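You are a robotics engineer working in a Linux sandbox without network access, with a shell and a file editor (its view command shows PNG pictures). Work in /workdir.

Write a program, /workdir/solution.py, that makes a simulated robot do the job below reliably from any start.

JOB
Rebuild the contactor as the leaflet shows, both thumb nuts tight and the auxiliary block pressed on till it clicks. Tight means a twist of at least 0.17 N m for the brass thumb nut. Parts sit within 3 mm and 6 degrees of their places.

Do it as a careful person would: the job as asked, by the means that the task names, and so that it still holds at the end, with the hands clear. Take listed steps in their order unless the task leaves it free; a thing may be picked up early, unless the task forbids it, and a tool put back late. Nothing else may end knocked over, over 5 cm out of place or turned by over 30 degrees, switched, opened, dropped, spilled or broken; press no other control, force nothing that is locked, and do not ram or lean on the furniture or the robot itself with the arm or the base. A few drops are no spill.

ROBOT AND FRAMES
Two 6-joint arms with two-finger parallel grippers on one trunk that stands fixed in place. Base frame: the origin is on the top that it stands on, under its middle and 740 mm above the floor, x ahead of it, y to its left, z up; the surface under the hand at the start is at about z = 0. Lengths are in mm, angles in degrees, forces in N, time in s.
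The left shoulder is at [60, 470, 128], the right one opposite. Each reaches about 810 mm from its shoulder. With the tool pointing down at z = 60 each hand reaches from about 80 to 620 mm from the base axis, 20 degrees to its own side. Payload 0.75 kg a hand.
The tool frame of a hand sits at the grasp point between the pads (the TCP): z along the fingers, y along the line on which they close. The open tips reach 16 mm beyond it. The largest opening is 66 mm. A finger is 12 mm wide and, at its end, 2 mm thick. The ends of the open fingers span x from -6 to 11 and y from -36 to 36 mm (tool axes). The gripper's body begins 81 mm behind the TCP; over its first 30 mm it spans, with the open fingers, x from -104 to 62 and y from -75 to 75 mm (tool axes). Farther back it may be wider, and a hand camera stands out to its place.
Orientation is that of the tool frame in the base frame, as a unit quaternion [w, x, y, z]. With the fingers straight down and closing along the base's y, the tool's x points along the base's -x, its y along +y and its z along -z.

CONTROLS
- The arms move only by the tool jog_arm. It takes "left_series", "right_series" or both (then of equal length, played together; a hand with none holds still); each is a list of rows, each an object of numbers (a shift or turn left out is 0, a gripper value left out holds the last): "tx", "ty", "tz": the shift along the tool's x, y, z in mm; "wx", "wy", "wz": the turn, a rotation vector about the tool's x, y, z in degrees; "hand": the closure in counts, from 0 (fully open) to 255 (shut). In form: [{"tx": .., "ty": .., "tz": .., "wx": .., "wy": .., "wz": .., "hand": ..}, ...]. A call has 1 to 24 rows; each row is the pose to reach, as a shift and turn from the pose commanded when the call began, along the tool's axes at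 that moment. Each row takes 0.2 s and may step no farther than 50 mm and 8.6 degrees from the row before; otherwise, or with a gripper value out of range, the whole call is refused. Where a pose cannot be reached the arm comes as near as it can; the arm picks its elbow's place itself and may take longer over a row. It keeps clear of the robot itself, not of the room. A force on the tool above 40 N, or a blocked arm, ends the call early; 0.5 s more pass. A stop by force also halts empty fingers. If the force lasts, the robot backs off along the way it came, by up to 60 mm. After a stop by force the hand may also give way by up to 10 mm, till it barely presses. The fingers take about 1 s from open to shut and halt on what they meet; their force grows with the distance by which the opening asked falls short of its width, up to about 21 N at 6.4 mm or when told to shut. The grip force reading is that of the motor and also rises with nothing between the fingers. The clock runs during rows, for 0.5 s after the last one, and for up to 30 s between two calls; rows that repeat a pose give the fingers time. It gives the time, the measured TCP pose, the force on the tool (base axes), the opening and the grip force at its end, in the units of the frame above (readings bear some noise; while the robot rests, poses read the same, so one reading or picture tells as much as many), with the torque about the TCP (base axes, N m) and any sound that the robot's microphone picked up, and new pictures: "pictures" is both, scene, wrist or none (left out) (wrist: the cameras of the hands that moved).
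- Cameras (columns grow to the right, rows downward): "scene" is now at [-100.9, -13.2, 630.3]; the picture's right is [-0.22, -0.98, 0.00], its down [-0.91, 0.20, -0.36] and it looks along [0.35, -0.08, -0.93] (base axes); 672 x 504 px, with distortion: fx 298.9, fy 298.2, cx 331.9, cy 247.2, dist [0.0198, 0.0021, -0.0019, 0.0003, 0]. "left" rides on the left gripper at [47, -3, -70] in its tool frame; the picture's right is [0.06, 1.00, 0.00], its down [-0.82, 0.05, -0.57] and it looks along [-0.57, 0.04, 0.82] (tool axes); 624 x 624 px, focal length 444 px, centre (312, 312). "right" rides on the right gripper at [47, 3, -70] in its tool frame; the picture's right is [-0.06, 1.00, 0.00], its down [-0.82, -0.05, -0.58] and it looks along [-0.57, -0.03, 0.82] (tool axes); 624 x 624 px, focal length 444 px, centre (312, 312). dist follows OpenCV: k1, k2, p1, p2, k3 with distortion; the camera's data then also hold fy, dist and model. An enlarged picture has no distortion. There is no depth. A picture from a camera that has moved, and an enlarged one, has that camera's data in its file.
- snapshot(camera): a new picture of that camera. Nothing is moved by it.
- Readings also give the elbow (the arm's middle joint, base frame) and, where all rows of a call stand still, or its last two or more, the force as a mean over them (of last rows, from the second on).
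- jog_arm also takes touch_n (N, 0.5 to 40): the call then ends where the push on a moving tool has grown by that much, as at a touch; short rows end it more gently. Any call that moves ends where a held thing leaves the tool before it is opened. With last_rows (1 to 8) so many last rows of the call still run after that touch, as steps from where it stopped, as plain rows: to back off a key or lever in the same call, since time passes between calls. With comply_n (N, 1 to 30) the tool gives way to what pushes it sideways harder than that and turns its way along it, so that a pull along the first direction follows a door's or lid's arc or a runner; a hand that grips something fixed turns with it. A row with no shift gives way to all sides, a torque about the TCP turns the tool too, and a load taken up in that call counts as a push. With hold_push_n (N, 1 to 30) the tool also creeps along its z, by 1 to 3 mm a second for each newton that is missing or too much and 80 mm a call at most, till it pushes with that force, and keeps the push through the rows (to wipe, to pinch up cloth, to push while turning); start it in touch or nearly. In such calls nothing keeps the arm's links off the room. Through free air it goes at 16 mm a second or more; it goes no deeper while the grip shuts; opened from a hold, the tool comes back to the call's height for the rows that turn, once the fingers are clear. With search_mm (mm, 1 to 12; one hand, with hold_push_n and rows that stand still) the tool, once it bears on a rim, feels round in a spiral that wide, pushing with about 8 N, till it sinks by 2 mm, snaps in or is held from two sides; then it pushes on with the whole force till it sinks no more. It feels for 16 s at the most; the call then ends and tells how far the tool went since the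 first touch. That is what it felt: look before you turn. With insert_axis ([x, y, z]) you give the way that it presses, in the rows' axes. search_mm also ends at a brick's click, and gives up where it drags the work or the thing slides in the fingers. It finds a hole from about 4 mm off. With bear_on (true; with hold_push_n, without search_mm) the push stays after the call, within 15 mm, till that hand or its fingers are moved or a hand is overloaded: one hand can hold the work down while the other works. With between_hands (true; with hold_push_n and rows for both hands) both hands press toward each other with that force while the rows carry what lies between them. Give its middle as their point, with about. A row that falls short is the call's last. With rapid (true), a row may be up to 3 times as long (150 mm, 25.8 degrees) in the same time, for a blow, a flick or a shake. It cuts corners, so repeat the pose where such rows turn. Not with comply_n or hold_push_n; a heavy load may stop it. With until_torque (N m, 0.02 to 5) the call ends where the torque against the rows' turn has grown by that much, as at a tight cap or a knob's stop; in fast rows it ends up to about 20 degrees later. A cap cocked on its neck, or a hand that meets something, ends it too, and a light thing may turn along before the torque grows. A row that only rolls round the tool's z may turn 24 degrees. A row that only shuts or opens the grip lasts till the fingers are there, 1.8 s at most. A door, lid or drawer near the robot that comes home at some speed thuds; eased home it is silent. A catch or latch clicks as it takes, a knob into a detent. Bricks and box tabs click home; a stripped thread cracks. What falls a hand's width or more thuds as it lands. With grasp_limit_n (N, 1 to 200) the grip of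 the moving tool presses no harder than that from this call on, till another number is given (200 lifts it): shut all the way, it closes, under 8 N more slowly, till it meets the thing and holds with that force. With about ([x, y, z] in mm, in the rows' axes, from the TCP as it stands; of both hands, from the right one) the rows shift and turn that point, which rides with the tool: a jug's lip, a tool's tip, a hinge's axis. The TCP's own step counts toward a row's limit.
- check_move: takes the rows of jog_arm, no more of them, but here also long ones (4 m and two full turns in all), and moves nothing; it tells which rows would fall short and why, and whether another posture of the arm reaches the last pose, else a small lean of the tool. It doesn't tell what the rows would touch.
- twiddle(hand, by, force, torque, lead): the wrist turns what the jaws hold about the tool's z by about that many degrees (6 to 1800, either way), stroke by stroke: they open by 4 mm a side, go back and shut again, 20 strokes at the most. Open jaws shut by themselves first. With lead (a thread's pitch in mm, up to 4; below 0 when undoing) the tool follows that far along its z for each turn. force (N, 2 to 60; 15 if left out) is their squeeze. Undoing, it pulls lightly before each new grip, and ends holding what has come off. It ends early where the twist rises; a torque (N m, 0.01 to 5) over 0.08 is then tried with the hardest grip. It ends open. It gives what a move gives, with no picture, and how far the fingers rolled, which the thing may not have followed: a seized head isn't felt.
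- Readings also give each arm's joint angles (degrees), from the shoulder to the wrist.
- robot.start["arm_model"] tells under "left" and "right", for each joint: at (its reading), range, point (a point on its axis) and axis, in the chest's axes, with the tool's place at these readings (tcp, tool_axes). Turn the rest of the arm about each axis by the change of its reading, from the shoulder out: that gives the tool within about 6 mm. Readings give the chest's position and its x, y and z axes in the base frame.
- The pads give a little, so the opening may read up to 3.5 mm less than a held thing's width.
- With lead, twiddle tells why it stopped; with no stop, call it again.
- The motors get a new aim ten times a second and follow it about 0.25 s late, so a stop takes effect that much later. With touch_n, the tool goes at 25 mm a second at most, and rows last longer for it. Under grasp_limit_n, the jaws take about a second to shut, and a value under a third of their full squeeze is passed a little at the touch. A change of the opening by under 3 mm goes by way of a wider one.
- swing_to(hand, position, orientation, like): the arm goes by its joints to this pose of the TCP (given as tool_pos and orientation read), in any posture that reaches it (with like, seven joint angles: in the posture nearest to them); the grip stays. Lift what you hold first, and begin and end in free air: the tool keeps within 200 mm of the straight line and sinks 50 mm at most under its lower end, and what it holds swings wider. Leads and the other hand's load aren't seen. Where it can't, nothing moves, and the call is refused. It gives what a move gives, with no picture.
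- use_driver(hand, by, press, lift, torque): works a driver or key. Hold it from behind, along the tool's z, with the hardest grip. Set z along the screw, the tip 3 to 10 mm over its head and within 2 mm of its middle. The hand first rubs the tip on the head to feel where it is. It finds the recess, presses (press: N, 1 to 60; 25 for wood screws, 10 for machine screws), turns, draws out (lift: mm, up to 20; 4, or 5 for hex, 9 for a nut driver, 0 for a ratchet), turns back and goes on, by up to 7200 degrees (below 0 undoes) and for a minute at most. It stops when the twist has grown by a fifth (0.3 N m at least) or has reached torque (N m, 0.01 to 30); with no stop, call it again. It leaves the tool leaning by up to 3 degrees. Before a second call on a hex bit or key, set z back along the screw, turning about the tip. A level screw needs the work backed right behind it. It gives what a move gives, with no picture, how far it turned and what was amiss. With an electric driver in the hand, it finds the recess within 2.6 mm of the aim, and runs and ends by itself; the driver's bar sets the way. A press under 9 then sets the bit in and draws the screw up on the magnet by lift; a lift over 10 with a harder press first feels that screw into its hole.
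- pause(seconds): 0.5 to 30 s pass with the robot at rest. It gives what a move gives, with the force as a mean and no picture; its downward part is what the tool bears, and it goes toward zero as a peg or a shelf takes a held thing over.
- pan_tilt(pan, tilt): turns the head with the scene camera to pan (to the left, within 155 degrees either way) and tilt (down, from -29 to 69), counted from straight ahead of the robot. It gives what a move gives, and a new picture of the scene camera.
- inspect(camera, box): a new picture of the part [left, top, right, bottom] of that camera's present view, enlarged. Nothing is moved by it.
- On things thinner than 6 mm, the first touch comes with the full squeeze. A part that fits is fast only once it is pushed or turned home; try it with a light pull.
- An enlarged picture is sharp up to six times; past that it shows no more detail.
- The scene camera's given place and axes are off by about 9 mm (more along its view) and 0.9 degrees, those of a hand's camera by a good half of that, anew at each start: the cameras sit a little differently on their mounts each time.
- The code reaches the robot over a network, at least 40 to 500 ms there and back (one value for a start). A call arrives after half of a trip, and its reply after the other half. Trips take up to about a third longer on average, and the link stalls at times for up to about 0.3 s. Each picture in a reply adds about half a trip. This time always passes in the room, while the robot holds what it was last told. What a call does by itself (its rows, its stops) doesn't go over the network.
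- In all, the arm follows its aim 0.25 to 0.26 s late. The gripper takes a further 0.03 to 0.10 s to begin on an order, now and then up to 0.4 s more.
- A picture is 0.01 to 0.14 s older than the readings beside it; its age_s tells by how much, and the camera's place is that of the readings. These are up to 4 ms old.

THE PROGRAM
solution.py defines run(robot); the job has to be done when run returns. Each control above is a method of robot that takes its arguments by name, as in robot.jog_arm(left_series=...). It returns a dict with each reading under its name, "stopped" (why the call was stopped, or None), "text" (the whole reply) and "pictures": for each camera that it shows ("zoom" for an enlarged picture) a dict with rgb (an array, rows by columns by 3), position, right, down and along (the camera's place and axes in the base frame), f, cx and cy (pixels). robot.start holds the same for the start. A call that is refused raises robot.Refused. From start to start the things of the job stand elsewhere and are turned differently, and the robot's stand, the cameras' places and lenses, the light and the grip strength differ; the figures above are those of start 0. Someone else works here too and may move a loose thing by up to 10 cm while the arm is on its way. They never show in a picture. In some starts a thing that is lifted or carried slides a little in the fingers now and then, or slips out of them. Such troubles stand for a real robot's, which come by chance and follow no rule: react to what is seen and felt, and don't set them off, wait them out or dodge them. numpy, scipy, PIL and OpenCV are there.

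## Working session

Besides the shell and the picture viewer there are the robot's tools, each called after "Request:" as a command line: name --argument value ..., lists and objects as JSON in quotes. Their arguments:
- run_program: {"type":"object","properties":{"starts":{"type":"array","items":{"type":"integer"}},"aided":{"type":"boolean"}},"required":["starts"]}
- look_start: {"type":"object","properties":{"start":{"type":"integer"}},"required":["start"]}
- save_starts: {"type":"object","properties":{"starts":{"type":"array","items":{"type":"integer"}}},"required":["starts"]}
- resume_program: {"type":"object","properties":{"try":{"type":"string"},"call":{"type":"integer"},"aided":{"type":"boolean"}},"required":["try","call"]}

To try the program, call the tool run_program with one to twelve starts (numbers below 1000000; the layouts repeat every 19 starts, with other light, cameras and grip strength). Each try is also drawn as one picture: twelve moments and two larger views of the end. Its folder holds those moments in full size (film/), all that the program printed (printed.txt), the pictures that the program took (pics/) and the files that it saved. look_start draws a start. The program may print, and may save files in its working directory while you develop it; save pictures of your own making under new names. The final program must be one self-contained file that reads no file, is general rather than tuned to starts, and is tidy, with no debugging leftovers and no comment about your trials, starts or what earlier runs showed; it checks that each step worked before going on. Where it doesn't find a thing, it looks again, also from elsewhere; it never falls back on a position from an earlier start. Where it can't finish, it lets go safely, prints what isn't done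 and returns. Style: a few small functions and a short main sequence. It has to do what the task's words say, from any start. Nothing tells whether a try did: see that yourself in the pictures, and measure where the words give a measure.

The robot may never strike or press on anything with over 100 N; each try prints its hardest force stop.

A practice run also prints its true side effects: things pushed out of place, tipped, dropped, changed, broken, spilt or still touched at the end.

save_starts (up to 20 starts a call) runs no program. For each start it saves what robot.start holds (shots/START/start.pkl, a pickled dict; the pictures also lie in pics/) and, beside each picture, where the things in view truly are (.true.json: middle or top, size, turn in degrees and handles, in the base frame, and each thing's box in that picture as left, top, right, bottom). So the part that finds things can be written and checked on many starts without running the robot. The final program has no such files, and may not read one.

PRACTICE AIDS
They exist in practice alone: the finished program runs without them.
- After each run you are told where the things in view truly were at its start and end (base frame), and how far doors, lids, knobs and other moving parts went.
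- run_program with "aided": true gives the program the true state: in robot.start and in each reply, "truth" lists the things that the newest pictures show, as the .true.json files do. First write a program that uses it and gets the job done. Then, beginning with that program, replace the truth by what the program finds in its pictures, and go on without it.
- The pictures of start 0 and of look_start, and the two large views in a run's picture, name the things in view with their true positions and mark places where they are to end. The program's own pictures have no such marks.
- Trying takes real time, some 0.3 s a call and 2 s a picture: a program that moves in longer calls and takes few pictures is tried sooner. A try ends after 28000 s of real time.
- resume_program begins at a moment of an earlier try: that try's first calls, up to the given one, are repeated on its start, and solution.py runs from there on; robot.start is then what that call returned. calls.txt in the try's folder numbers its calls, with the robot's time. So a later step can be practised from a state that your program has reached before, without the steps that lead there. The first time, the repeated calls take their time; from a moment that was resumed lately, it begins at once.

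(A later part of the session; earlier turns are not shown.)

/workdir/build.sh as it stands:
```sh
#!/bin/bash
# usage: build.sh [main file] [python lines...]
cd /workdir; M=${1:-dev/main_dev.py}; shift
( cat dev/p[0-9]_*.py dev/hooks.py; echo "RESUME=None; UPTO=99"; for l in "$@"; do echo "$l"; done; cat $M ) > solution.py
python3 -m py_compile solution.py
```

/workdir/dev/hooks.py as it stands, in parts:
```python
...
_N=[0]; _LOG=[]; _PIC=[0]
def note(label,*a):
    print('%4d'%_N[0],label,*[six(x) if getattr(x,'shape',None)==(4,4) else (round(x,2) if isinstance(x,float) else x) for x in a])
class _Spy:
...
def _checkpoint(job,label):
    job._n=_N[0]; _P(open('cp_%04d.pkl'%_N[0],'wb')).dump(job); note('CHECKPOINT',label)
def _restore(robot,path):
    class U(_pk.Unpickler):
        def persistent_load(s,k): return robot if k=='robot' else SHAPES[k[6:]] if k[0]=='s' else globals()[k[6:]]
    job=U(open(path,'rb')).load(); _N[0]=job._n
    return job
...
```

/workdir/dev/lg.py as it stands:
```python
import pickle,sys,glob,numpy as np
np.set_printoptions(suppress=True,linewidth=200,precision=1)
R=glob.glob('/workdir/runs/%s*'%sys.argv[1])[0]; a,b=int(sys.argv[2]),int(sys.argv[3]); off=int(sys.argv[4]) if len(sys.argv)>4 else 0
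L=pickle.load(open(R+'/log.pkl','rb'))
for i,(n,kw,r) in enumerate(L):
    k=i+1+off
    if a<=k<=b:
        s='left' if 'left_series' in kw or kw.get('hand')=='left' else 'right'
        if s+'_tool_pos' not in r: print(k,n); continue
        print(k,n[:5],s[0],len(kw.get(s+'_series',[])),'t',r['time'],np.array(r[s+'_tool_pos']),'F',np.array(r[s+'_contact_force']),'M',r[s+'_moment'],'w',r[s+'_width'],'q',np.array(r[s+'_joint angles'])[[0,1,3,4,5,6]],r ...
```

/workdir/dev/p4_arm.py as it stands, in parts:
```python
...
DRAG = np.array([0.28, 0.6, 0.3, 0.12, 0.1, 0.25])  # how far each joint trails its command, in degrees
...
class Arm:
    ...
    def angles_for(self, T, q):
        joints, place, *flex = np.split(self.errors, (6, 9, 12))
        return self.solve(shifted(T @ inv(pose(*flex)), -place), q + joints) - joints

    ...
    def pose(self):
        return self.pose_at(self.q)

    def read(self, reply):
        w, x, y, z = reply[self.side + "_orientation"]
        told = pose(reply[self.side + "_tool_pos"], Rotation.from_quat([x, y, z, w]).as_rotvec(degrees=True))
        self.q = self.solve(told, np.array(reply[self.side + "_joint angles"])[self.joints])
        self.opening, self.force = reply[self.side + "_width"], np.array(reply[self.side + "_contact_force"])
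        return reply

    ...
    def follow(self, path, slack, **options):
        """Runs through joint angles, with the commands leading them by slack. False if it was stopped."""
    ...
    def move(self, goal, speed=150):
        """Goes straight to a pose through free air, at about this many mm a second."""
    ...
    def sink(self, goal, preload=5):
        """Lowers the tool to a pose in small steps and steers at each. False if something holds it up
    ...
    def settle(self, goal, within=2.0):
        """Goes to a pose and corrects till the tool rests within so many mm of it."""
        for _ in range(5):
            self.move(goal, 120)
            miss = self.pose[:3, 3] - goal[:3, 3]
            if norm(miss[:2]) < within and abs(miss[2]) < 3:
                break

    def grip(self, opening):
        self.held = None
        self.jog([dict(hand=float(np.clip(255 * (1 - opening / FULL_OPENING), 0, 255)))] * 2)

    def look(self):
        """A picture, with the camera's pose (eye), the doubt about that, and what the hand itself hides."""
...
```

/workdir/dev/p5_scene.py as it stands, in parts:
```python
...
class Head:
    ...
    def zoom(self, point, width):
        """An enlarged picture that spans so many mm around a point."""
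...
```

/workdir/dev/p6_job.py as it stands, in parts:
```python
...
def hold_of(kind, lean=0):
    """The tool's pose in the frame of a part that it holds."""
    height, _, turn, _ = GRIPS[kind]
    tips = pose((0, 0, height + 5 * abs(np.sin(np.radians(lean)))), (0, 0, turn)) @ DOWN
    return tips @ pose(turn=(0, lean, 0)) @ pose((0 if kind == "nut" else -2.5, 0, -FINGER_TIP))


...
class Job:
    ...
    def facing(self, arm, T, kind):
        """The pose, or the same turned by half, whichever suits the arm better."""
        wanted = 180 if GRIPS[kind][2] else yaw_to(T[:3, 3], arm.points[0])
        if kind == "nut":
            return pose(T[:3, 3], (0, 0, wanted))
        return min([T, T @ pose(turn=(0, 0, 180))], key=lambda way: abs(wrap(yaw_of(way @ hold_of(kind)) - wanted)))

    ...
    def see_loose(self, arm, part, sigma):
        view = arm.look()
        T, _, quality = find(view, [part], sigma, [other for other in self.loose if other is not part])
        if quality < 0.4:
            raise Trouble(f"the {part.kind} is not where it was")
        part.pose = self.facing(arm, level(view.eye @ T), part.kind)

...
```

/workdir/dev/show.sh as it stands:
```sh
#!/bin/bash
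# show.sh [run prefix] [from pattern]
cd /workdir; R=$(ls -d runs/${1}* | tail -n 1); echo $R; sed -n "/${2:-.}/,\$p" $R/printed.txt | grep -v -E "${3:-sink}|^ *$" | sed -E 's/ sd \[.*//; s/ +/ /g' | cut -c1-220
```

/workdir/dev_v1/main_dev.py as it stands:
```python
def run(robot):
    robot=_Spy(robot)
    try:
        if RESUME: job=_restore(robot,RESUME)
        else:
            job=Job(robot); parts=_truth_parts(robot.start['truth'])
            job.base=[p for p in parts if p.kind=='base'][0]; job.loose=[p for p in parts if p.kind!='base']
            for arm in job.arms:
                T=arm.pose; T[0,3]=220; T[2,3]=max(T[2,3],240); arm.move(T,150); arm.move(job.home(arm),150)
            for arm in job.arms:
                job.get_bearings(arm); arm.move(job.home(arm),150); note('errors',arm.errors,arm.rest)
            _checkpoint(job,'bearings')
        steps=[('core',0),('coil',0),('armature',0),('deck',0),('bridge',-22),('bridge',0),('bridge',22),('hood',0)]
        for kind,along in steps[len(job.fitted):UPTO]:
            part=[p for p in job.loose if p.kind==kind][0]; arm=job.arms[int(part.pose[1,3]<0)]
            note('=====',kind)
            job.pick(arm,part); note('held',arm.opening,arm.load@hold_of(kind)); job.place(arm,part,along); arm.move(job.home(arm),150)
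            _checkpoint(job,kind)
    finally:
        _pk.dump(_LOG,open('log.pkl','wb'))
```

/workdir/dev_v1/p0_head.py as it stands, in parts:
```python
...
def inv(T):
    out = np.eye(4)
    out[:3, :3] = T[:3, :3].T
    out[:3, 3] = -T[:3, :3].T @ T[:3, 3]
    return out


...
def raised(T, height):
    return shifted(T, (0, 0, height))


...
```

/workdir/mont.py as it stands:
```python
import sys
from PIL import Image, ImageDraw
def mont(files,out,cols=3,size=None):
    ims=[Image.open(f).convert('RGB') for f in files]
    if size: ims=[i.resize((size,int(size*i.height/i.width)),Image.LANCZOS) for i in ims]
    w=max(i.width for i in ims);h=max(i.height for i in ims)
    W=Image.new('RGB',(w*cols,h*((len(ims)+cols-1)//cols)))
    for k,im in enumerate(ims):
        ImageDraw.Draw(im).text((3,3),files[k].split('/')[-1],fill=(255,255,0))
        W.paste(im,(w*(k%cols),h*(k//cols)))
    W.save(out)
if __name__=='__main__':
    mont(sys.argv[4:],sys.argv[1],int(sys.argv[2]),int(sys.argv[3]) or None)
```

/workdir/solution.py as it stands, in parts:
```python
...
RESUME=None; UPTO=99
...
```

```bash
cd /workdir; dev/show.sh 0 "===== deck"
```

```text
runs/014_start3
 250 ===== deck
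 250 lean [ 0. 0. 0.87 0. 10. -0. ]
 252 fit deck 0.73 [ 0.66 0.22 0.53 -0.66 -0.19 0.8 ]
 254 fit deck 0.68 [-0.07 -0.47 -0.36 -0.75 -0.02 0.27]
 267 grip [ 0.4 0.58 0.35 -0.11 0.31 -0.16]
 270 fit deck 0.6 [-0.33 0.18 -0.06 -0.99 0.3 0.22]
 270 held 55.3 [ 0.17 -0.5 0.46 -1.12 0.01 -0.19]
 274 fit deck 0.6 [ 0.08 0.03 0.04 0.05 -0.08 0. ]
 274 load [ 0.21 -0.51 0.4 -1.07 0.1 -0.21]
 274 fit base 0.86 [-0.2 -1.47 -0.86 -0.53 0.09 0.34]
 276 fit base 0.69 [ 0.04 -0.19 0.29 0.02 -0.01 -0.03]
 276 fit deck 0.33 [ 0.54 -0.01 0.08 -0.23 -0.03 -0.01]
 276 COMPARE arm [-0.33 0.56 59.49 -0.25 -0.19 0.16] head [ 0.2 0.55 59.58 -0.48 -0.22 0.15]
 284 fit base 0.67 [ 0.05 -0.16 0.23 0.02 -0.02 -0.02]
 284 fit deck 0.33 [ 0.56 0.36 0.16 -0.17 -0.08 -0.04]
 284 COMPARE arm [ 0.2 -0.78 37.08 0. -0.16 -0.05] head [ 0.75 -0.42 37.24 -0.16 -0.24 -0.09]
 303 fit deck 0.52 [ 0.06 -0.01 -0.11 -0.06 -0.51 0.03]
 303 load [ 0.15 -0.52 0.52 -1.14 0.6 -0.23]
 303 seen [-0.39 -0.58 -0.03 -0.17 -0.16 0.03]
 308 fit base 0.83 [ 0.28 -0.93 -0.67 -0.31 -0.14 -0.02]
 308 fit deck 0.72 [ 0.52 0.94 0.55 -0.17 -0.02 -0.14]
 308 seated [ 0.13 0.37 0.51 -0.34 -0.18 -0.11] 0.72
 309 CHECKPOINT deck
 309 ===== bridge
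 309 lean [ 0. 0. 1.29 0. -15. 0. ]
 311 fit bridge 0.8 [ 0.46 -2.89 -0.57 -0.08 -0.11 0.01]
 317 fit bridge 0.88 [-0.06 0.14 0.96 -0.03 -0.57 -0.15]
 327 grip [-0.06 0.76 0.21 -0.14 0.21 0.09]
 330 fit bridge 0.87 [-0.1 -0.04 -0.11 0.08 -0.4 0.26]
 330 held 32.9 [-0.31 0.04 0.31 -0. 0.61 -0.14]
 333 fit bridge 0.85 [0.04 0.04 0.26 0.09 0.1 0.07]
 333 load [-0.17 0.04 0.06 0.1 0.51 -0.19]
 333 fit base 0.7 [ 0.75 0.42 0.07 0.12 -0.17 -0.05]
 343 fit bridge 0.85 [ 0. -0.02 -0.03 -0.04 -0.14 -0.04]
 343 load [-0.22 0.04 0.09 0.05 0.65 -0.16]
 343 fit base 0.66 [-0.41 0.08 0.06 -0. -0.03 -0. ]
 361 fit bridge 0.81 [ 0.03 -0.01 0.06 -0.14 -0.03 0.07]
 361 load [-0.19 0.02 0.05 -0.06 0.68 -0.27]
 361 fit base 0.62 [ 0.2 0.27 -0.05 0.15 -0.02 0.12]
 361 seen [-0.05 0.21 0.98 0.36 -0.06 0.24]
 366 fit base 0.65 [ 0.34 -0.51 -0.28 0.29 -0.18 -0.06]
 366 fit bridge 0.78 [-0.31 -0.73 -0.59 -0.2 0.02 -0.01]
 366 seated [-0.36 -0.52 0.39 0.17 -0.04 0.23] 0.78
 367 CHECKPOINT bridge
 367 ===== bridge
 367 lean [ 0. 0. 1.29 0. -15. 0. ]
 369 fit bridge 0.82 [-0.2 -1.67 -0.15 -0. -0.02 0.08]
 371 fit bridge 0.87 [ 0.22 -0.17 0.9 0.06 -0.42 -0.15]
 382 grip [-0.67 0.38 0.18 -0.2 -0.23 0.4 ]
 385 fit bridge 0.86 [ 0.74 0. 0.11 0.42 -0.58 0.54]
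 385 held 32.5 [-0.1 0.11 0.28 0.35 0.35 -0.01]
 388 fit bridge 0.84 [ 0.08 -0.02 -1. -0.34 -0.25 0. ]
 388 load [-0.35 0.03 1.28 0.02 0.6 -0.1 ]
 388 fit base 0.65 [-0.25 0.34 0.01 0.68 0.04 0.34]
 396 fit bridge 0.82 [-0.01 -0.04 -0.04 -0.3 0.01 0.05]
 396 load [-0.37 -0.01 1.31 -0.26 0.59 -0.22]
 396 fit base 0.57 [ 0.16 0.2 -0.21 0.03 -0.06 0.09]
 412 fit bridge 0.75 [-0.03 -0.03 -0.03 -0.19 0.12 0.07]
 412 load [-0.36 -0.03 1.33 -0.43 0.46 -0.34]
 412 fit base 0.55 [-0.29 0.48 0.01 0.16 0.13 -0. ]
 412 seen [-0.68 -0.02 1.14 -0.31 0.6 0.09]
 417 fit base 0.64 [ 0.47 -1.03 -0.1 -0.14 -0.24 -0.26]
 417 fit bridge 0.83 [-0.17 -0.41 -0.35 0.12 -0.33 0.27]
 417 seated [-0.85 -0.43 0.8 -0.19 0.27 0.36] 0.83
 418 CHECKPOINT bridge
 418 ===== bridge
 418 lean [0. 0. 0. 0. 0. 0.]
 420 fit bridge 0.86 [-1.23 -0.24 0.43 -0.02 0.18 0.01]
 422 fit bridge 0.84 [ 0.3 -0.45 0.43 -0.08 0.29 0.05]
 433 grip [-0.66 -0.61 -0.09 0.07 0.06 0.26]
 436 fit bridge 0.76 [-0.58 -0.04 -1.09 -0.27 0.83 0.48]
 436 held 32.7 [-1.01 -0.01 0.96 -0.19 -0.78 -0.22]
 439 fit bridge 0.71 [ 0.2 -0.01 0.33 0.09 -0.12 -0.06]
 439 load [-0.83 0.02 0.64 -0.1 -0.66 -0.16]
 439 fit base 0.63 [-0.35 -0.07 -0.19 0.39 0.25 0.19]
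 449 fit bridge 0.75 [0.05 0.01 0.21 0.01 0.03 0.03]
 449 load [-0.77 0.01 0.43 -0.09 -0.69 -0.19]
 449 fit base 0.6 [-0.59 0.35 0.01 0.02 0.07 0.05]
 467 fit bridge 0.77 [-0.05 -0.05 -0.23 -0.3 -0.22 0.11]
 467 load [-0.88 -0.02 0.67 -0.39 -0.48 -0.3 ]
 467 fit base 0.48 [ 0.25 0.22 -0.02 0.06 -0.43 -0.02]
 467 seen [-0.8 -0.31 0.35 -0.23 -0.45 0.02]
 472 fit base 0.63 [ 0.71 -0.64 -0.49 0.3 -0.41 -0.14]
 472 fit bridge 0.8 [ 0.71 -0.7 0.85 0.02 0.55 0.21]
 472 seated [-0.1 -1.01 1.21 -0.22 0.1 0.23] 0.8
 473 CHECKPOINT bridge
 473 ===== hood
 473 lean [-0.87 0. 0.94 0. 10. -0. ]
 475 fit hood 0.85 [ 0.24 -1. -0.35 -0.04 -0.14 0.83]
 477 fit hood 0.86 [-0.48 -0.55 0.06 -0.14 -0.08 0.05]
 495 grip [ 1.21 -0.12 -0.31 0.24 0.22 -0.08]
 498 fit hood 0.7 [-0.64 0.48 0.56 0.34 -0. 0.25]
 498 held 42.1 [ 0.48 -0.25 -0.75 0.54 0.23 -0.38]
 501 fit hood 0.75 [-0.84 0.03 -0.02 0.09 -0.16 0.01]
 501 load [-0.41 -0.23 -0.56 0.63 0.39 -0.4 ]
 501 fit base 0.49 [-1.27 -2.12 0.42 -0.35 0.24 -0.37]
 504 fit base 0.55 [ 0.04 -0.16 0.28 0.02 -0.08 -0.08]
 504 fit hood 0.44 [ 0.82 -0.07 -0.14 -0.33 0.09 -0.58]
 504 COMPARE arm [ 0.7 1.43 49.23 -0.38 -0.17 -0.11] head [ 1.52 1.36 49.1 -0.71 -0.07 -0.69]
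 512 fit base 0.57 [ 0.06 -0.17 0.27 0.02 -0.02 -0.05]
 512 fit hood 0.35 [ 0.65 -1.18 -0.26 -0.3 0. -0.64]
 512 COMPARE arm [-0.03 0.76 28.94 -0.06 0.02 0.08] head [ 0.62 -0.41 28.68 -0.36 0.02 -0.56]
 530 fit hood 0.71 [ 0.45 -0.24 0.29 -0.53 -0.93 -0.02]
 530 load [-0.37 -0.19 -0.86 0.12 1.32 -0.29]
 530 seen [ 0.11 -0.15 -0.08 -0.38 -0.85 -0.15]
 535 fit base 0.85 [ 0.96 0.11 -0.99 0.5 -0.34 0.21]
 535 fit hood 0.69 [ 0.61 0.96 0.45 -0.05 0.86 -0.31]
 535 seated [ 0.72 0.8 0.38 -0.43 0.01 -0.45] 0.69
 536 CHECKPOINT hood
 536 ===== nut
 536 lean [0. 0. 0. 0. 0. 0.]
 538 fit nut 0.83 [-0.38 1.7 -1.27 -0.07 -0.18 1.95]
 540 fit nut 0.68 [-0.08 -0.49 0.26 -0.01 -0.12 0.05]
 554 grip [-0.23 0.08 -1.49 0.04 0.12 0.16]
 557 fit nut 0.64 [ 0.36 0.34 1.02 -0.37 -1.24 -0.14]
 557 held 23.1 [-0.28 -0.45 -2.51 -0.33 1.35 0.3 ]
 564 fit nut 0.42 [ 0.23 -0.16 -0.19 -0.51 -4.22 0. ]
 564 load [-1.44 -0.47 -2.24 -0.86 5.57 0.29]
 564 fit base 0.03 [-0.9 -5.73 -1.84 -0.25 0.06 0.39]
 564 TROUBLE the contactor is not where it was
```

```bash
cd /workdir; python3 dev/lg.py 014 552 564 | cut -c1-150; ls runs/014_start3/pics | tail -n 8; python3 mont.py pics/m.png 3 620 $(ls runs/014_start3/pics/*right.png | tail -n 4) $(ls runs/014_start3/film/* | tail -n 2)
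```

```text
552 jog_a r 1 t 706.2 [  70.7 -282.1   30.9] F [-0.6  0.7  2.2] M [-0.05, 0.04, -0.08] w 35.2 q [ 88.  -17.1 149.4  -1.5  48.5   4.4] 
553 jog_a r 1 t 707.2 [  70.6 -282.5   30. ] F [-0.5  0.8  1.5] M [-0.05, 0.0, -0.05] w 35.2 q [ 88.  -17.  149.5  -1.5  48.3   4.4] 
554 jog_a r 1 t 708.2 [  71.3 -282.8   27.4] F [-1.3  0.7  2. ] M [-0.06, 0.04, -0.09] w 35.2 q [ 87.7 -16.7 149.8  -1.5  47.6   4.1] 
555 jog_a r 2 t 709.6 [  71.2 -283.3   27.3] F [-1.7  2.   1.5] M [0.0, -0.06, -0.02] w 23.5 q [ 87.7 -16.6 149.8  -1.5  47.7   4.1] 
556 jog_a r 6 t 711.6 [  72.1 -288.2   75.8] F [ 0.5  0.2 -7.8] M [-0.03, 0.1, 0.03] w 23.4 q [ 87.5 -25.7 145.4  -1.4  60.9   4.2] 
557 jog_a r 1 t 712.6 [  72.1 -288.1   76.1] F [ 1.5  0.6 -8.8] M [0.0, 0.1, -0.03] w 23.1 q [ 87.5 -25.7 145.4  -1.4  61.    4.2] 
558 jog_a r 10 t 715.7 [ 112.2 -107.6  148.7] F [ -4.  -11.6   1.1] M [-0.08, 0.02, 0.0] w 23.1 q [82.4  4.5 99.8 -1.1 77.9 -1.4] 
559 jog_a r 9 t 718.3 [175.9  14.  151.6] F [ -3.7 -10.8   0.2] M [-0.19, 0.11, 0.11] w 23.1 q [77.1 28.6 63.6 -1.5 87.3  4.3] 
560 jog_a r 1 t 719.3 [179.3  13.5 148.2] F [-2.2 -7.3  8.7] M [-0.29, 0.12, -0.02] w 23.1 q [76.9 28.6 64.3 -1.9 86.4  5.2] 
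561 jog_a r 1 t 720.3 [179.2  12.8 147.4] F [-1.1 -7.4  7.5] M [-0.31, 0.11, 0.0] w 23.0 q [76.9 28.6 64.5 -2.  86.4  5.2] 
562 jog_a r 1 t 721.3 [179.2  12.7 147.3] F [-1.3 -9.   7.9] M [-0.27, 0.14, 0.03] w 23.0 q [76.9 28.6 64.5 -2.  86.4  5.3] 
563 jog_a r 1 t 722.3 [179.1  12.4 146.2] F [-1.1 -6.1  9. ] M [-0.34, 0.12, 0.02] w 23.0 q [76.9 28.6 64.7 -2.  86.3  5.3] 
564 jog_a r 1 t 723.3 [179.1  12.3 146.1] F [ 0.1 -7.4  8.2] M [-0.38, 0.15, 0.04] w 23.0 q [76.9 28.6 64.7 -2.  86.3  5.3] 
588_right.json
588_right.png
590_right.json
590_right.png
607_right.json
607_right.png
615_right.json
615_right.png
```

View /workdir/pics/m.png

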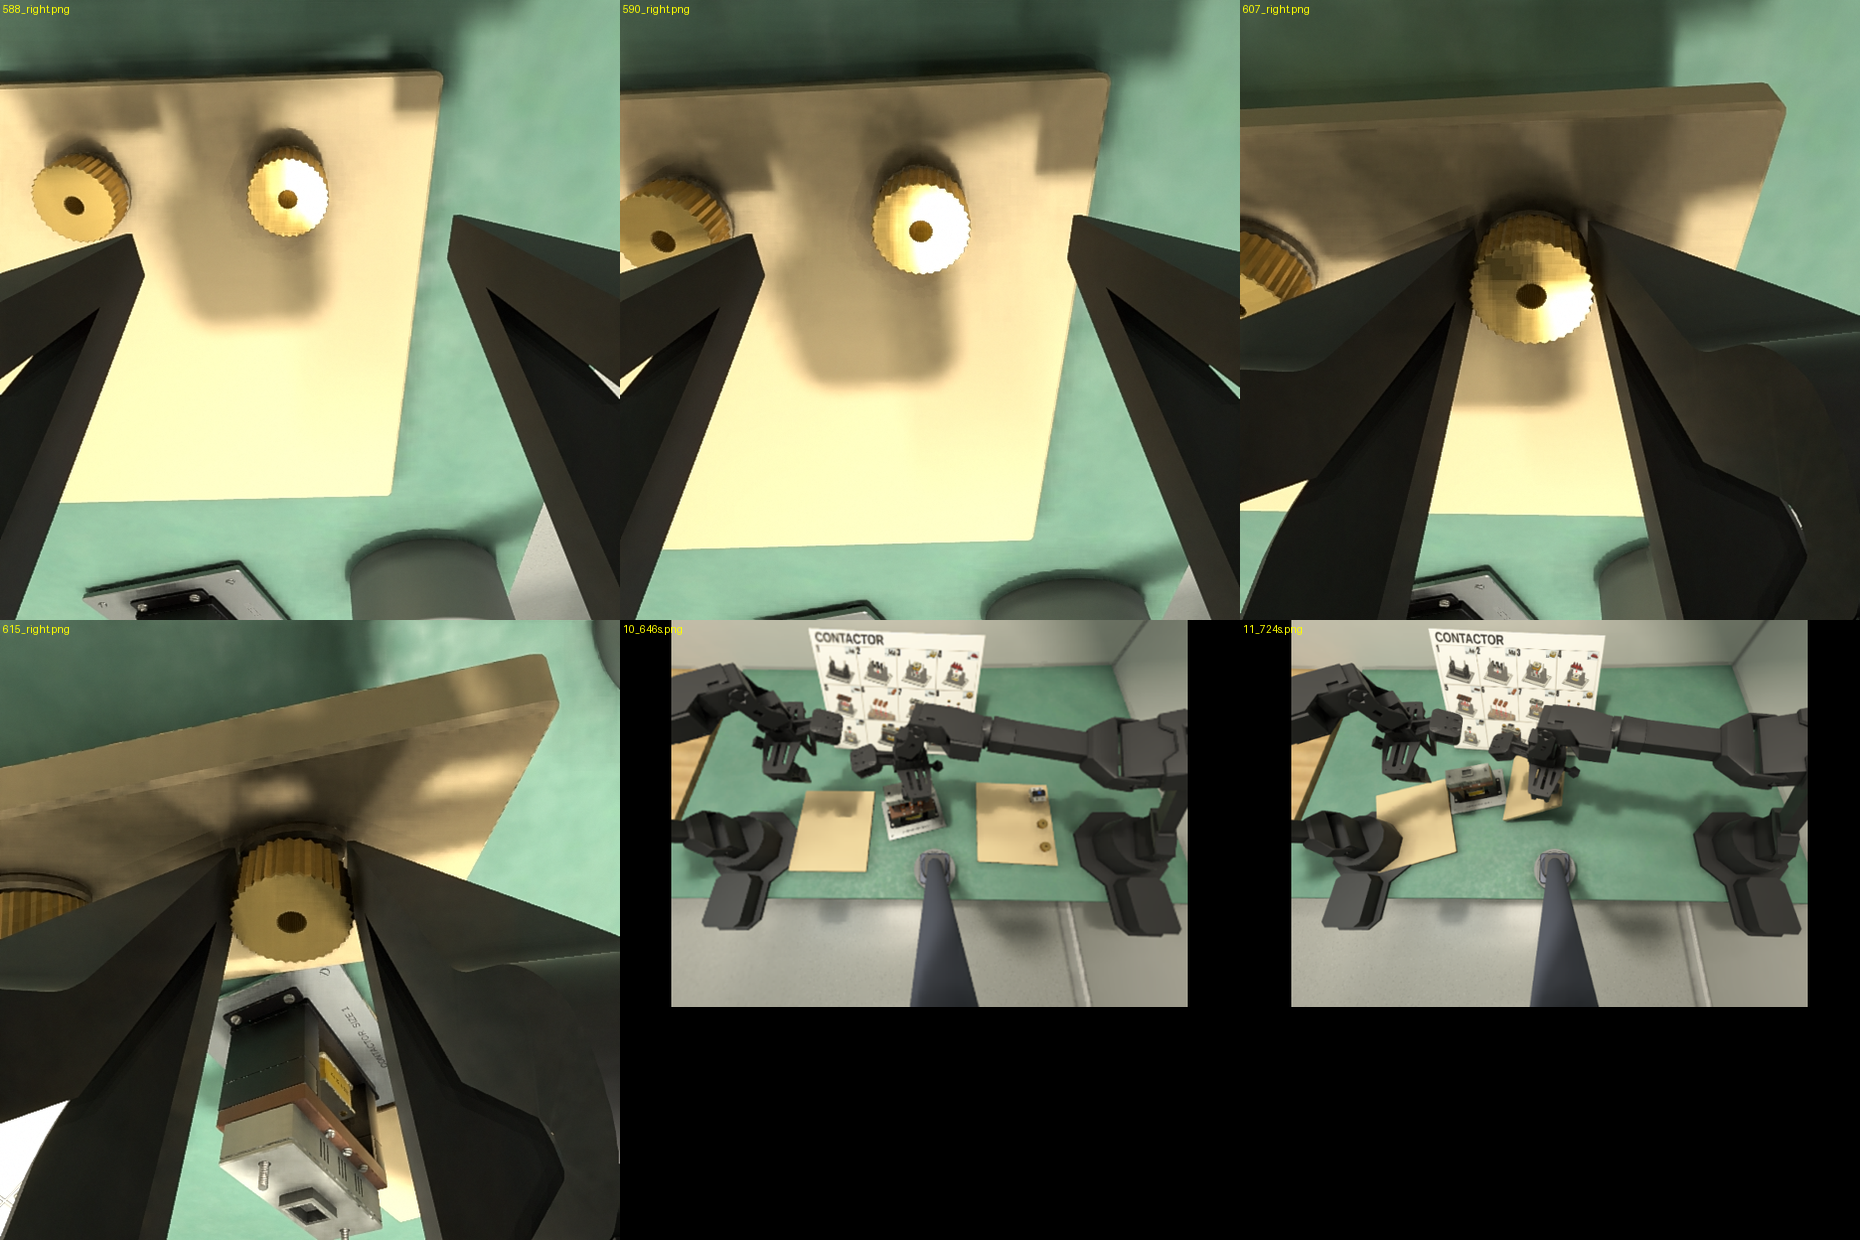

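```bash
cd /workdir; python3 - <<'E'
import cv2,numpy as np,json
R='runs/014_start3/pics/'
def c(f,x,y,w,h,s):
    im=cv2.imread(R+f)[y:y+h,x:x+w]; im=(255*(im/255.)**.6).astype(np.uint8); return cv2.resize(im,(900,600),interpolation=cv2.INTER_CUBIC)
a=np.vstack([np.hstack([c('615_right.png',170,170,240,160,4),c('615_right.png',0,220,150,100,4)]),np.hstack([c('607_right.png',170,170,240,160,4),c('588_right.png',10,130,180,120,4)])])
cv2.imwrite('pics/m.png',a)
for t in json.load(open('shots/3/pics/000_scene.true.json'))['things']:
    if any(k in t['name'] for k in('nut','aux','housing','deck','hood')): print(t)
E
```

```text
{'name': 'brown contact deck', 'centre': [70.0, -180.0, 16.0], 'size': [112.0, 56.0, 12.0], 'yaw': -90.0, 'tilt': 0, 'foot_top_z': [10.0, 22.0], 'box': [426, 288, 488, 328]}
{'name': 'grey arc hood', 'centre': [160.0, -185.0, 25.0], 'size': [112.0, 43.0, 29.0], 'yaw': -97.0, 'tilt': 0, 'foot_top_z': [10.0, 39.0], 'box': [432, 245, 495, 284]}
{'name': 'brass thumb nut', 'centre': [63.0, -282.0, 18.0], 'size': [24.0, 24.0, 15.0], 'yaw': -93.0, 'tilt': 0, 'foot_top_z': [10.0, 25.0], 'box': [505, 315, 520, 329]}
{'name': 'brass thumb nut', 'centre': [125.0, -285.0, 18.0], 'size': [24.0, 24.0, 15.0], 'yaw': -93.0, 'tilt': 0, 'foot_top_z': [10.0, 25.0], 'box': [507, 284, 522, 297]}
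{'name': 'white auxiliary block', 'centre': [205.0, -281.0, 27.0], 'size': [32.0, 42.0, 32.0], 'yaw': -85.0, 'tilt': 0, 'foot_top_z': [11.0, 43.0], 'box': [503, 240, 527, 263]}
{'name': 'housing board', 'centre': [136.0, -216.0, 9.0], 'size': [200.0, 230.0, 18.0], 'yaw': -93.0, 'tilt': 0, 'foot_top_z': [0.0, 18.0], 'box': [416, 220, 530, 351]}
```

View /workdir/pics/m.png

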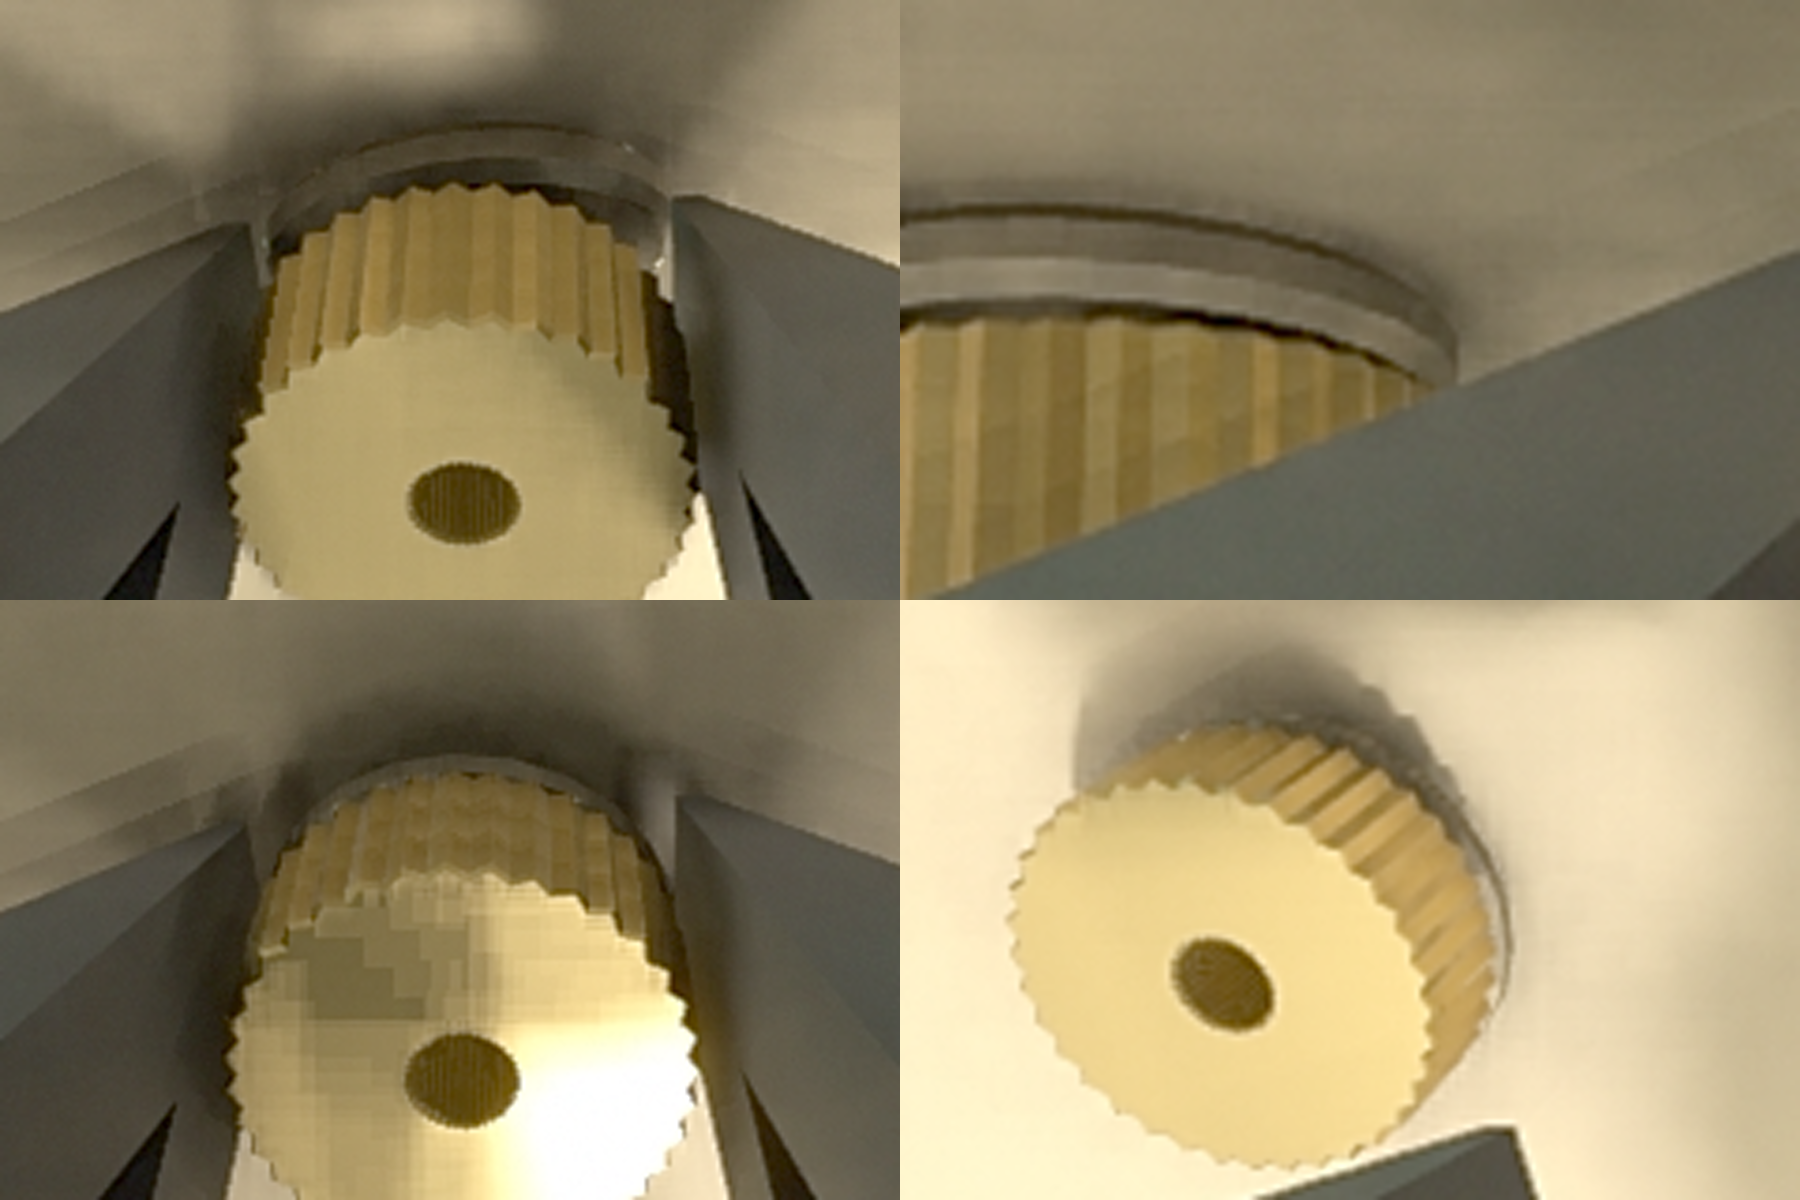

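```bash
cd /workdir; cat > dev/main_x2.py <<'E'
def run(robot):
    robot=_Spy(robot)
    try:
        job=_restore(robot,RESUME); self=job; arm=job.arms[1]
        part=[p for p in job.loose if p.kind=='nut'][0]
        part.pose=job.facing(arm,part.pose,'nut'); hold=raised(hold_of('nut'),2.5)
        arm.move(raised(part.pose @ hold, 55))
        self.see_loose(arm, part, [2, 2, 0.5, 0.2, 0.2, 2])
        arm.settle(raised(part.pose @ hold, 22))
        self.see_loose(arm, part, [0.5, 0.5, 0.5, 0.2, 0.2, 1])
        arm.grip(35); arm.sink(part.pose@hold,2); arm.look()
        note('at',inv(part.pose@hold)@arm.pose)
        _checkpoint(job,'at nut')
        for k in range(4):
            r=arm.read(robot.twiddle(hand='right',by=-360,lead=-0.8)); arm.slack=np.zeros(6)
            note('after',inv(part.pose@hold)@arm.pose,arm.opening,arm.force)
            arm.look()
            if arm.opening<25: break
    except Trouble as e:
        note('TROUBLE',str(e))
    finally:
        _pk.dump(_LOG,open('log.pkl','wb'))
        print(' '*2500)
E
./build.sh dev/main_x2.py "RESUME='/workdir/runs/014_start3/cp_0536.pkl'"
```

```text
(no output)
```

Request:
resume_program --try "014_start3" --call 536

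```text
start 3: the program ran to its end; ended at 861 s after 26 calls; force stops 0; side effects: none; picture: runs/015_start3/film.png
truly, at the start (base frame, mm): contactor base middle [158.0, 60.0, 57.0], turned -75.0 degrees; iron core middle [40.0, 226.0, 28.0], turned -84.0 degrees; yellow coil middle [112.0, 219.0, 21.0], turned -98.0 degrees; red armature middle [188.0, 231.0, 31.0], turned -94.0 degrees; brown contact deck middle [70.0, -180.0, 16.0], turned -90.0 degrees; grey arc hood middle [160.0, -185.0, 25.0], turned -97.0 degrees; copper contact bridge middle [41.0, 322.0, 15.0], turned -85.0 degrees; copper contact bridge middle [113.0, 322.0, 15.0], turned -102.0 degrees; copper contact bridge middle [185.0, 321.0, 15.0], turned -81.0 degrees; brass thumb nut middle [63.0, -282.0, 18.0], turned -93.0 degrees; brass thumb nut middle [125.0, -285.0, 18.0], turned -93.0 degrees; white auxiliary block middle [205.0, -281.0, 27.0], turned -85.0 degrees; magnet board middle [113.0, 274.0, 5.0], turned -90.0 degrees; housing board middle [136.0, -216.0, 9.0], turned -93.0 degrees; contactor leaflet middle [461.0, 98.0, 133.0], turned -95.0 degrees
truly, at the end (base frame, mm): contactor base middle [158.0, 60.0, 57.0], turned -75.0 degrees; yellow coil middle [158.0, 61.0, 36.0], turned -75.0 degrees; brown contact deck middle [158.0, 61.0, 76.0], turned -75.0 degrees; grey arc hood middle [158.0, 60.0, 102.0], turned -75.0 degrees; brass thumb nut middle [65.0, -287.0, 18.0], turned -110.0 degrees; brass thumb nut middle [127.0, -288.0, 18.0], turned -92.0 degrees; white auxiliary block middle [207.0, -282.0, 27.0], turned -83.0 degrees; housing board middle [137.0, -219.0, 9.0], turned -91.0 degrees; magnet board middle [113.0, 274.0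, 5.0], turned -90.0 degrees; contactor leaflet middle [461.0, 98.0, 133.0], turned -95.0 degrees
```

```bash
cd /workdir; dev/show.sh 0; R=$(ls -d runs/* | tail -n 1); grep TEXT $R/printed.txt;  python3 mont.py pics/m.png 3 600 $(ls $R/pics/*right.png | tail -n 5)
```

```text
runs/015_start3
 538 fit nut 0.84 [-0.71 2.29 -1.25 -0.04 -0.13 -2.34]
 540 fit nut 0.69 [ 0.32 -0.7 0.25 -0.04 0.03 -0.02]
 554 at [ 0.41 -0.91 0.44 0.18 -0.02 -0.06]
 554 CHECKPOINT at nut
 555 TEXT fingers rolled: -360.0
 555 TEXT strokes: 3
 555 after [ -0.47 -0.22 -0.24 -0.06 0.49 -88.89] 35.8 [-1.1 2.2 -0.3]
 557 TEXT fingers rolled: -360.0
 557 TEXT strokes: 3
 557 after [ 0.42 -3.07 -0.21 -0.37 0.29 -86.82] 35.8 [-0.2 2.8 0.4]
 559 TEXT fingers rolled: -360.0
 559 TEXT strokes: 3
 559 after [ 3.48 -3.52 0.24 -1.21 -0.28 -85.89] 65.6 [ 0.3 1. -0.8]
 561 TEXT fingers rolled: -360.0
 561 TEXT strokes: 3
 561 after [ 4.94 0.56 -0.2 -2.02 -0.57 -83.24] 55.9 [ 0.4 -1.1 1.2]
 555 TEXT fingers rolled: -360.0
 555 TEXT strokes: 3
 557 TEXT fingers rolled: -360.0
 557 TEXT strokes: 3
 559 TEXT fingers rolled: -360.0
 559 TEXT strokes: 3
 561 TEXT fingers rolled: -360.0
 561 TEXT strokes: 3
```

View /workdir/pics/m.png

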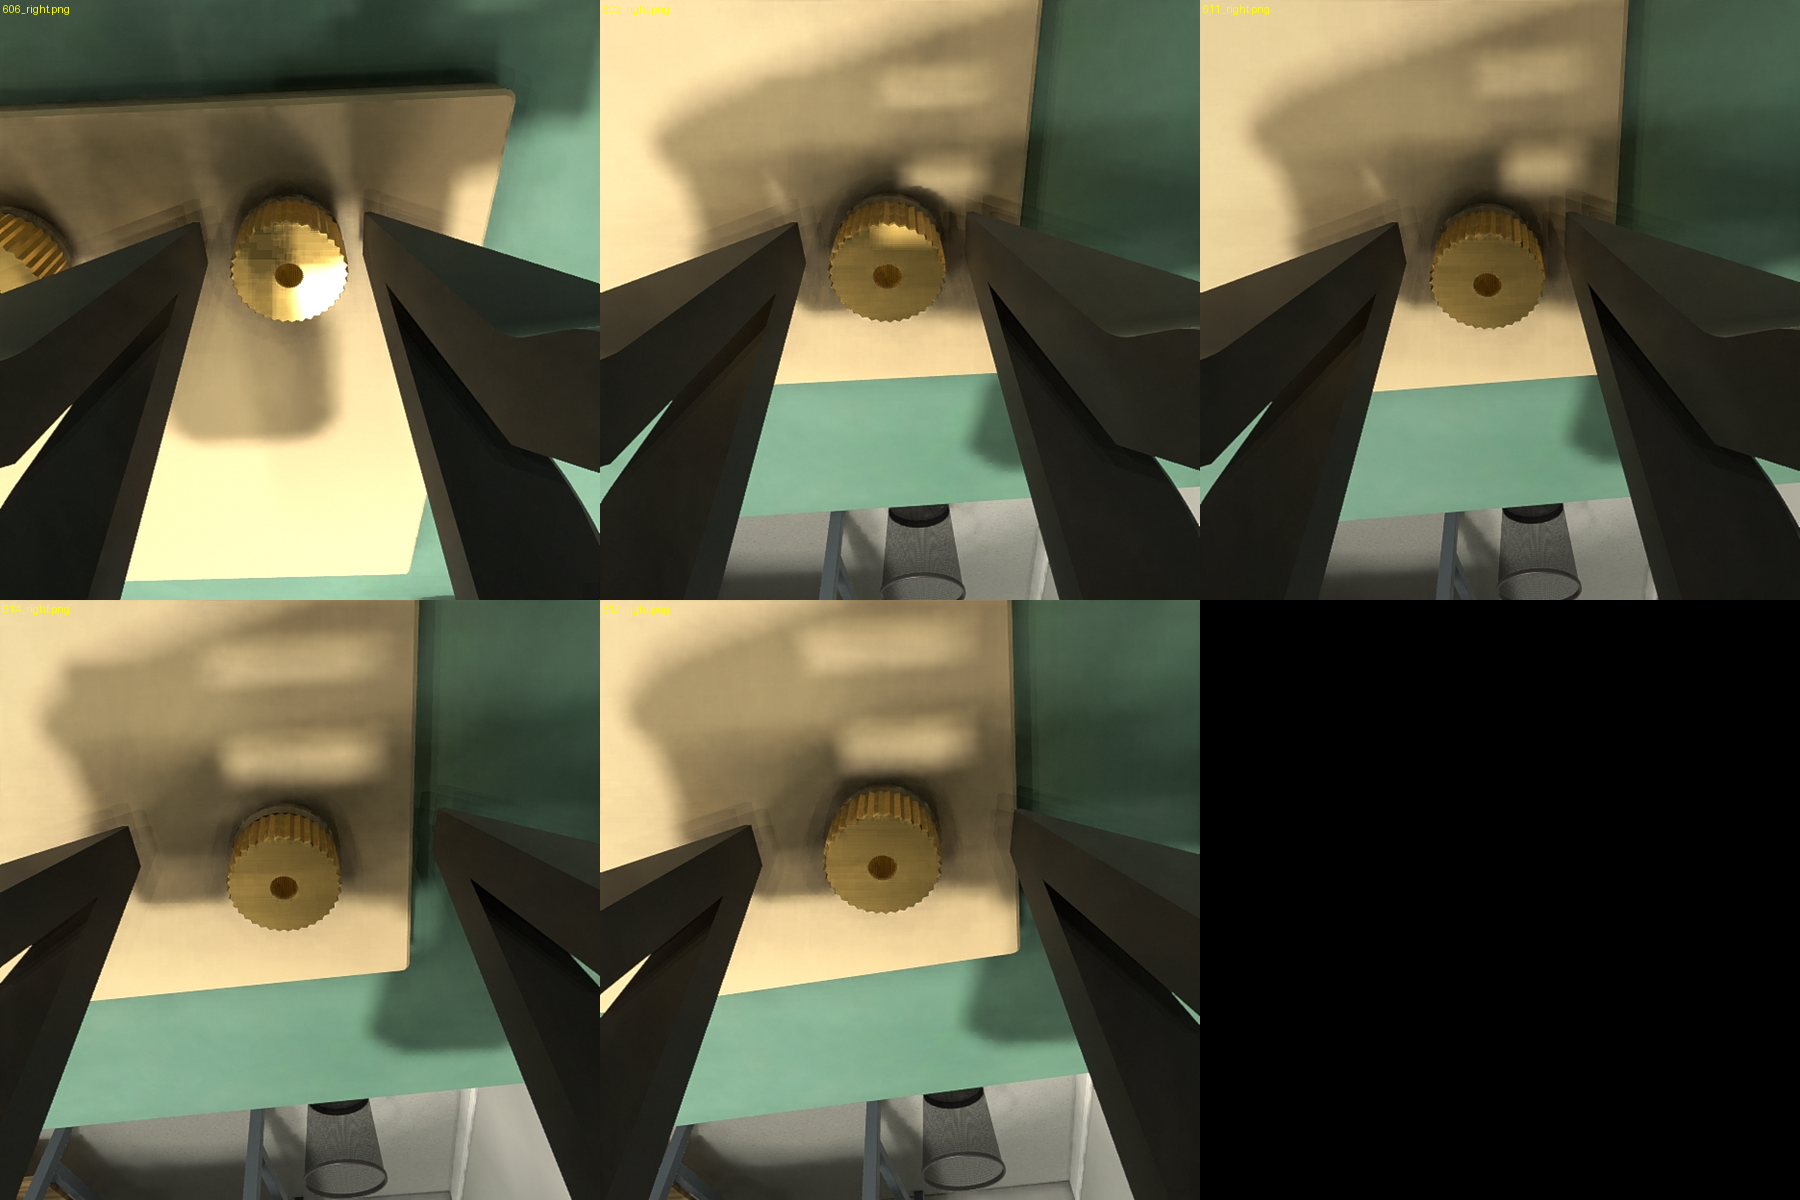

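```bash
cd /workdir; ls runs/015_start3/film; python3 - <<'E'
import cv2
im=cv2.imread('/workdir/runs/015_start3/film.png'); print(im.shape)
cv2.imwrite('/workdir/pics/m.png',cv2.resize(im[600:,:640],None,fx=2.2,fy=2.2,interpolation=cv2.INTER_CUBIC))
E
```

```text
00_0s.png
01_42s.png
02_80s.png
03_103s.png
04_144s.png
05_200s.png
06_277s.png
07_381s.png
08_524s.png
09_614s.png
10_734s.png
11_861s.png
(1000, 1280, 3)
```

View /workdir/pics/m.png

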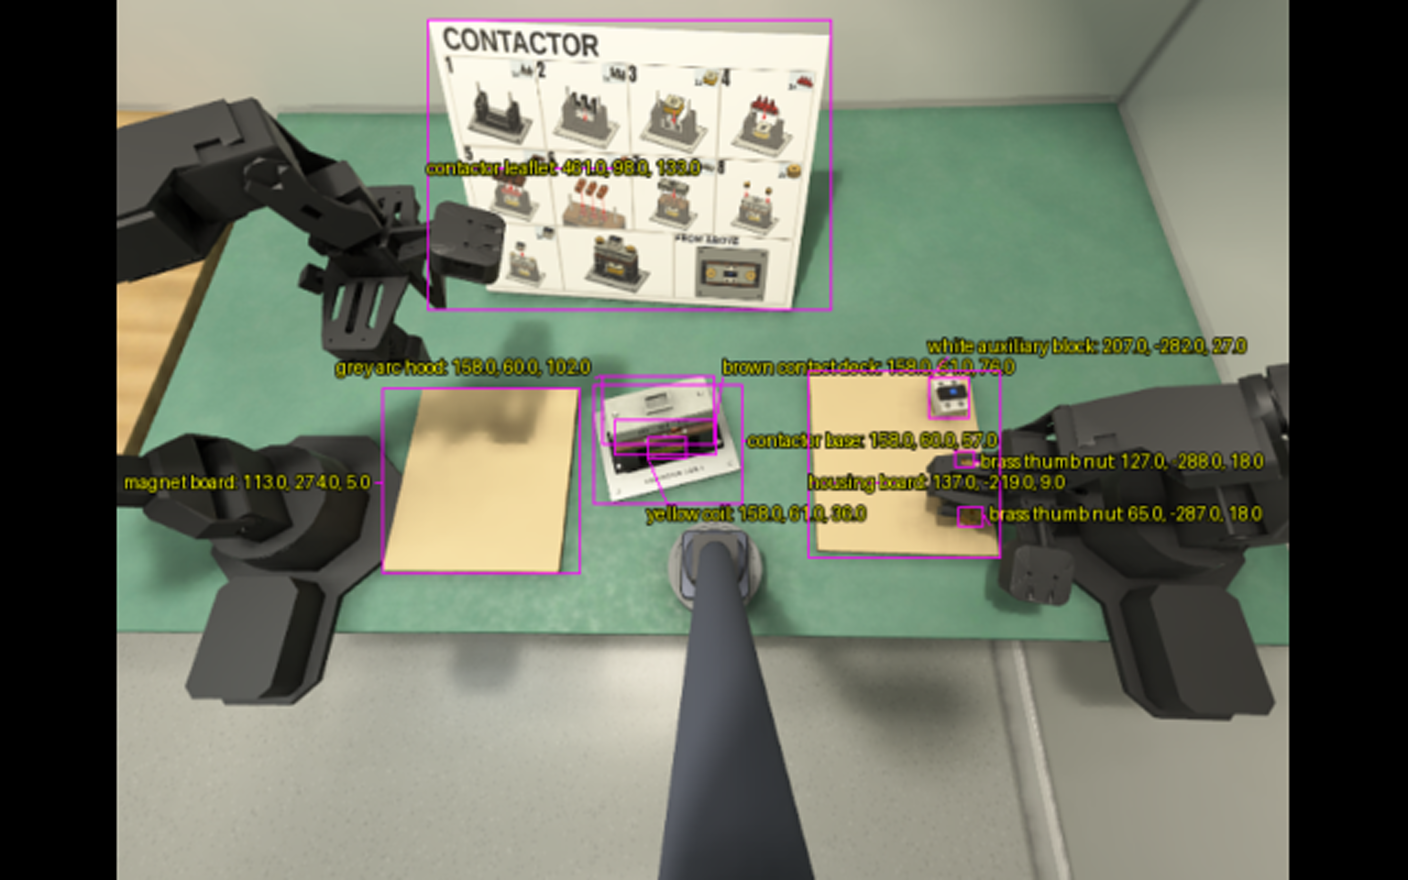

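```bash
cd /workdir; cat > dev/main_x2.py <<'E'
def tr(robot,label):
    r=robot.snapshot(camera='scene')
    note(label,[(t['name'][:9],t['centre'],t['tilt'],t['foot_top_z']) for t in r['truth'] if 'nut' in t['name'] or 'housing' in t['name'] or 'hood' in t['name']])
def pull(arm,height,rows,swing):
    start=arm.pose; q=arm.q; path=[]
    for k in range(1,rows+1):
        T=raised(start,height*k/rows)@pose(turn=(0,0,swing*np.sin(2*np.pi*k/12)))
        q=arm.angles_for(T,q); path.append(q)
    d=arm.angles_for(raised(start,1),arm.q)-arm.q
    arm.follow(path,np.sign(d)*DRAG*(0,1,1,0,1,0))
    note('pulled',inv(start)@arm.pose,arm.force)
def run(robot):
    robot=_Spy(robot)
    try:
        job=_restore(robot,RESUME); self=job; arm=job.arms[1]
        job.head.zoom(job.base.pose[:3,3]+(0,0,70),200)
        part=[p for p in job.loose if p.kind=='nut'][0]
        for swing in (0,40,0,40,0,40):
            self.see_loose(arm, part, [1, 1, 0.5, 0.2, 0.2, 1])
            note('off',inv(arm.pose)@part.pose)
            arm.grip(0); start=arm.pose
            pull(arm,6,12,swing); tr(robot,'6mm swing %d'%swing)
            pull(arm,10,12,swing); tr(robot,'16mm')
            if swing==40 and _N[0]<590: arm.look(); job.head.zoom(part.pose[:3,3],150)
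            arm.sink(raised(start,-2),4); note('back',inv(start)@arm.pose); arm.grip(35); tr(robot,'released')
            arm.move(raised(start,6)); arm.sink(start,2)
    except Trouble as e:
        note('TROUBLE',str(e))
    finally:
        _pk.dump(_LOG,open('log.pkl','wb'))
        print(' '*2500)
E
./build.sh dev/main_x2.py "RESUME='/workdir/runs/015_start3/cp_0554.pkl'"
```

```text
(no output)
```

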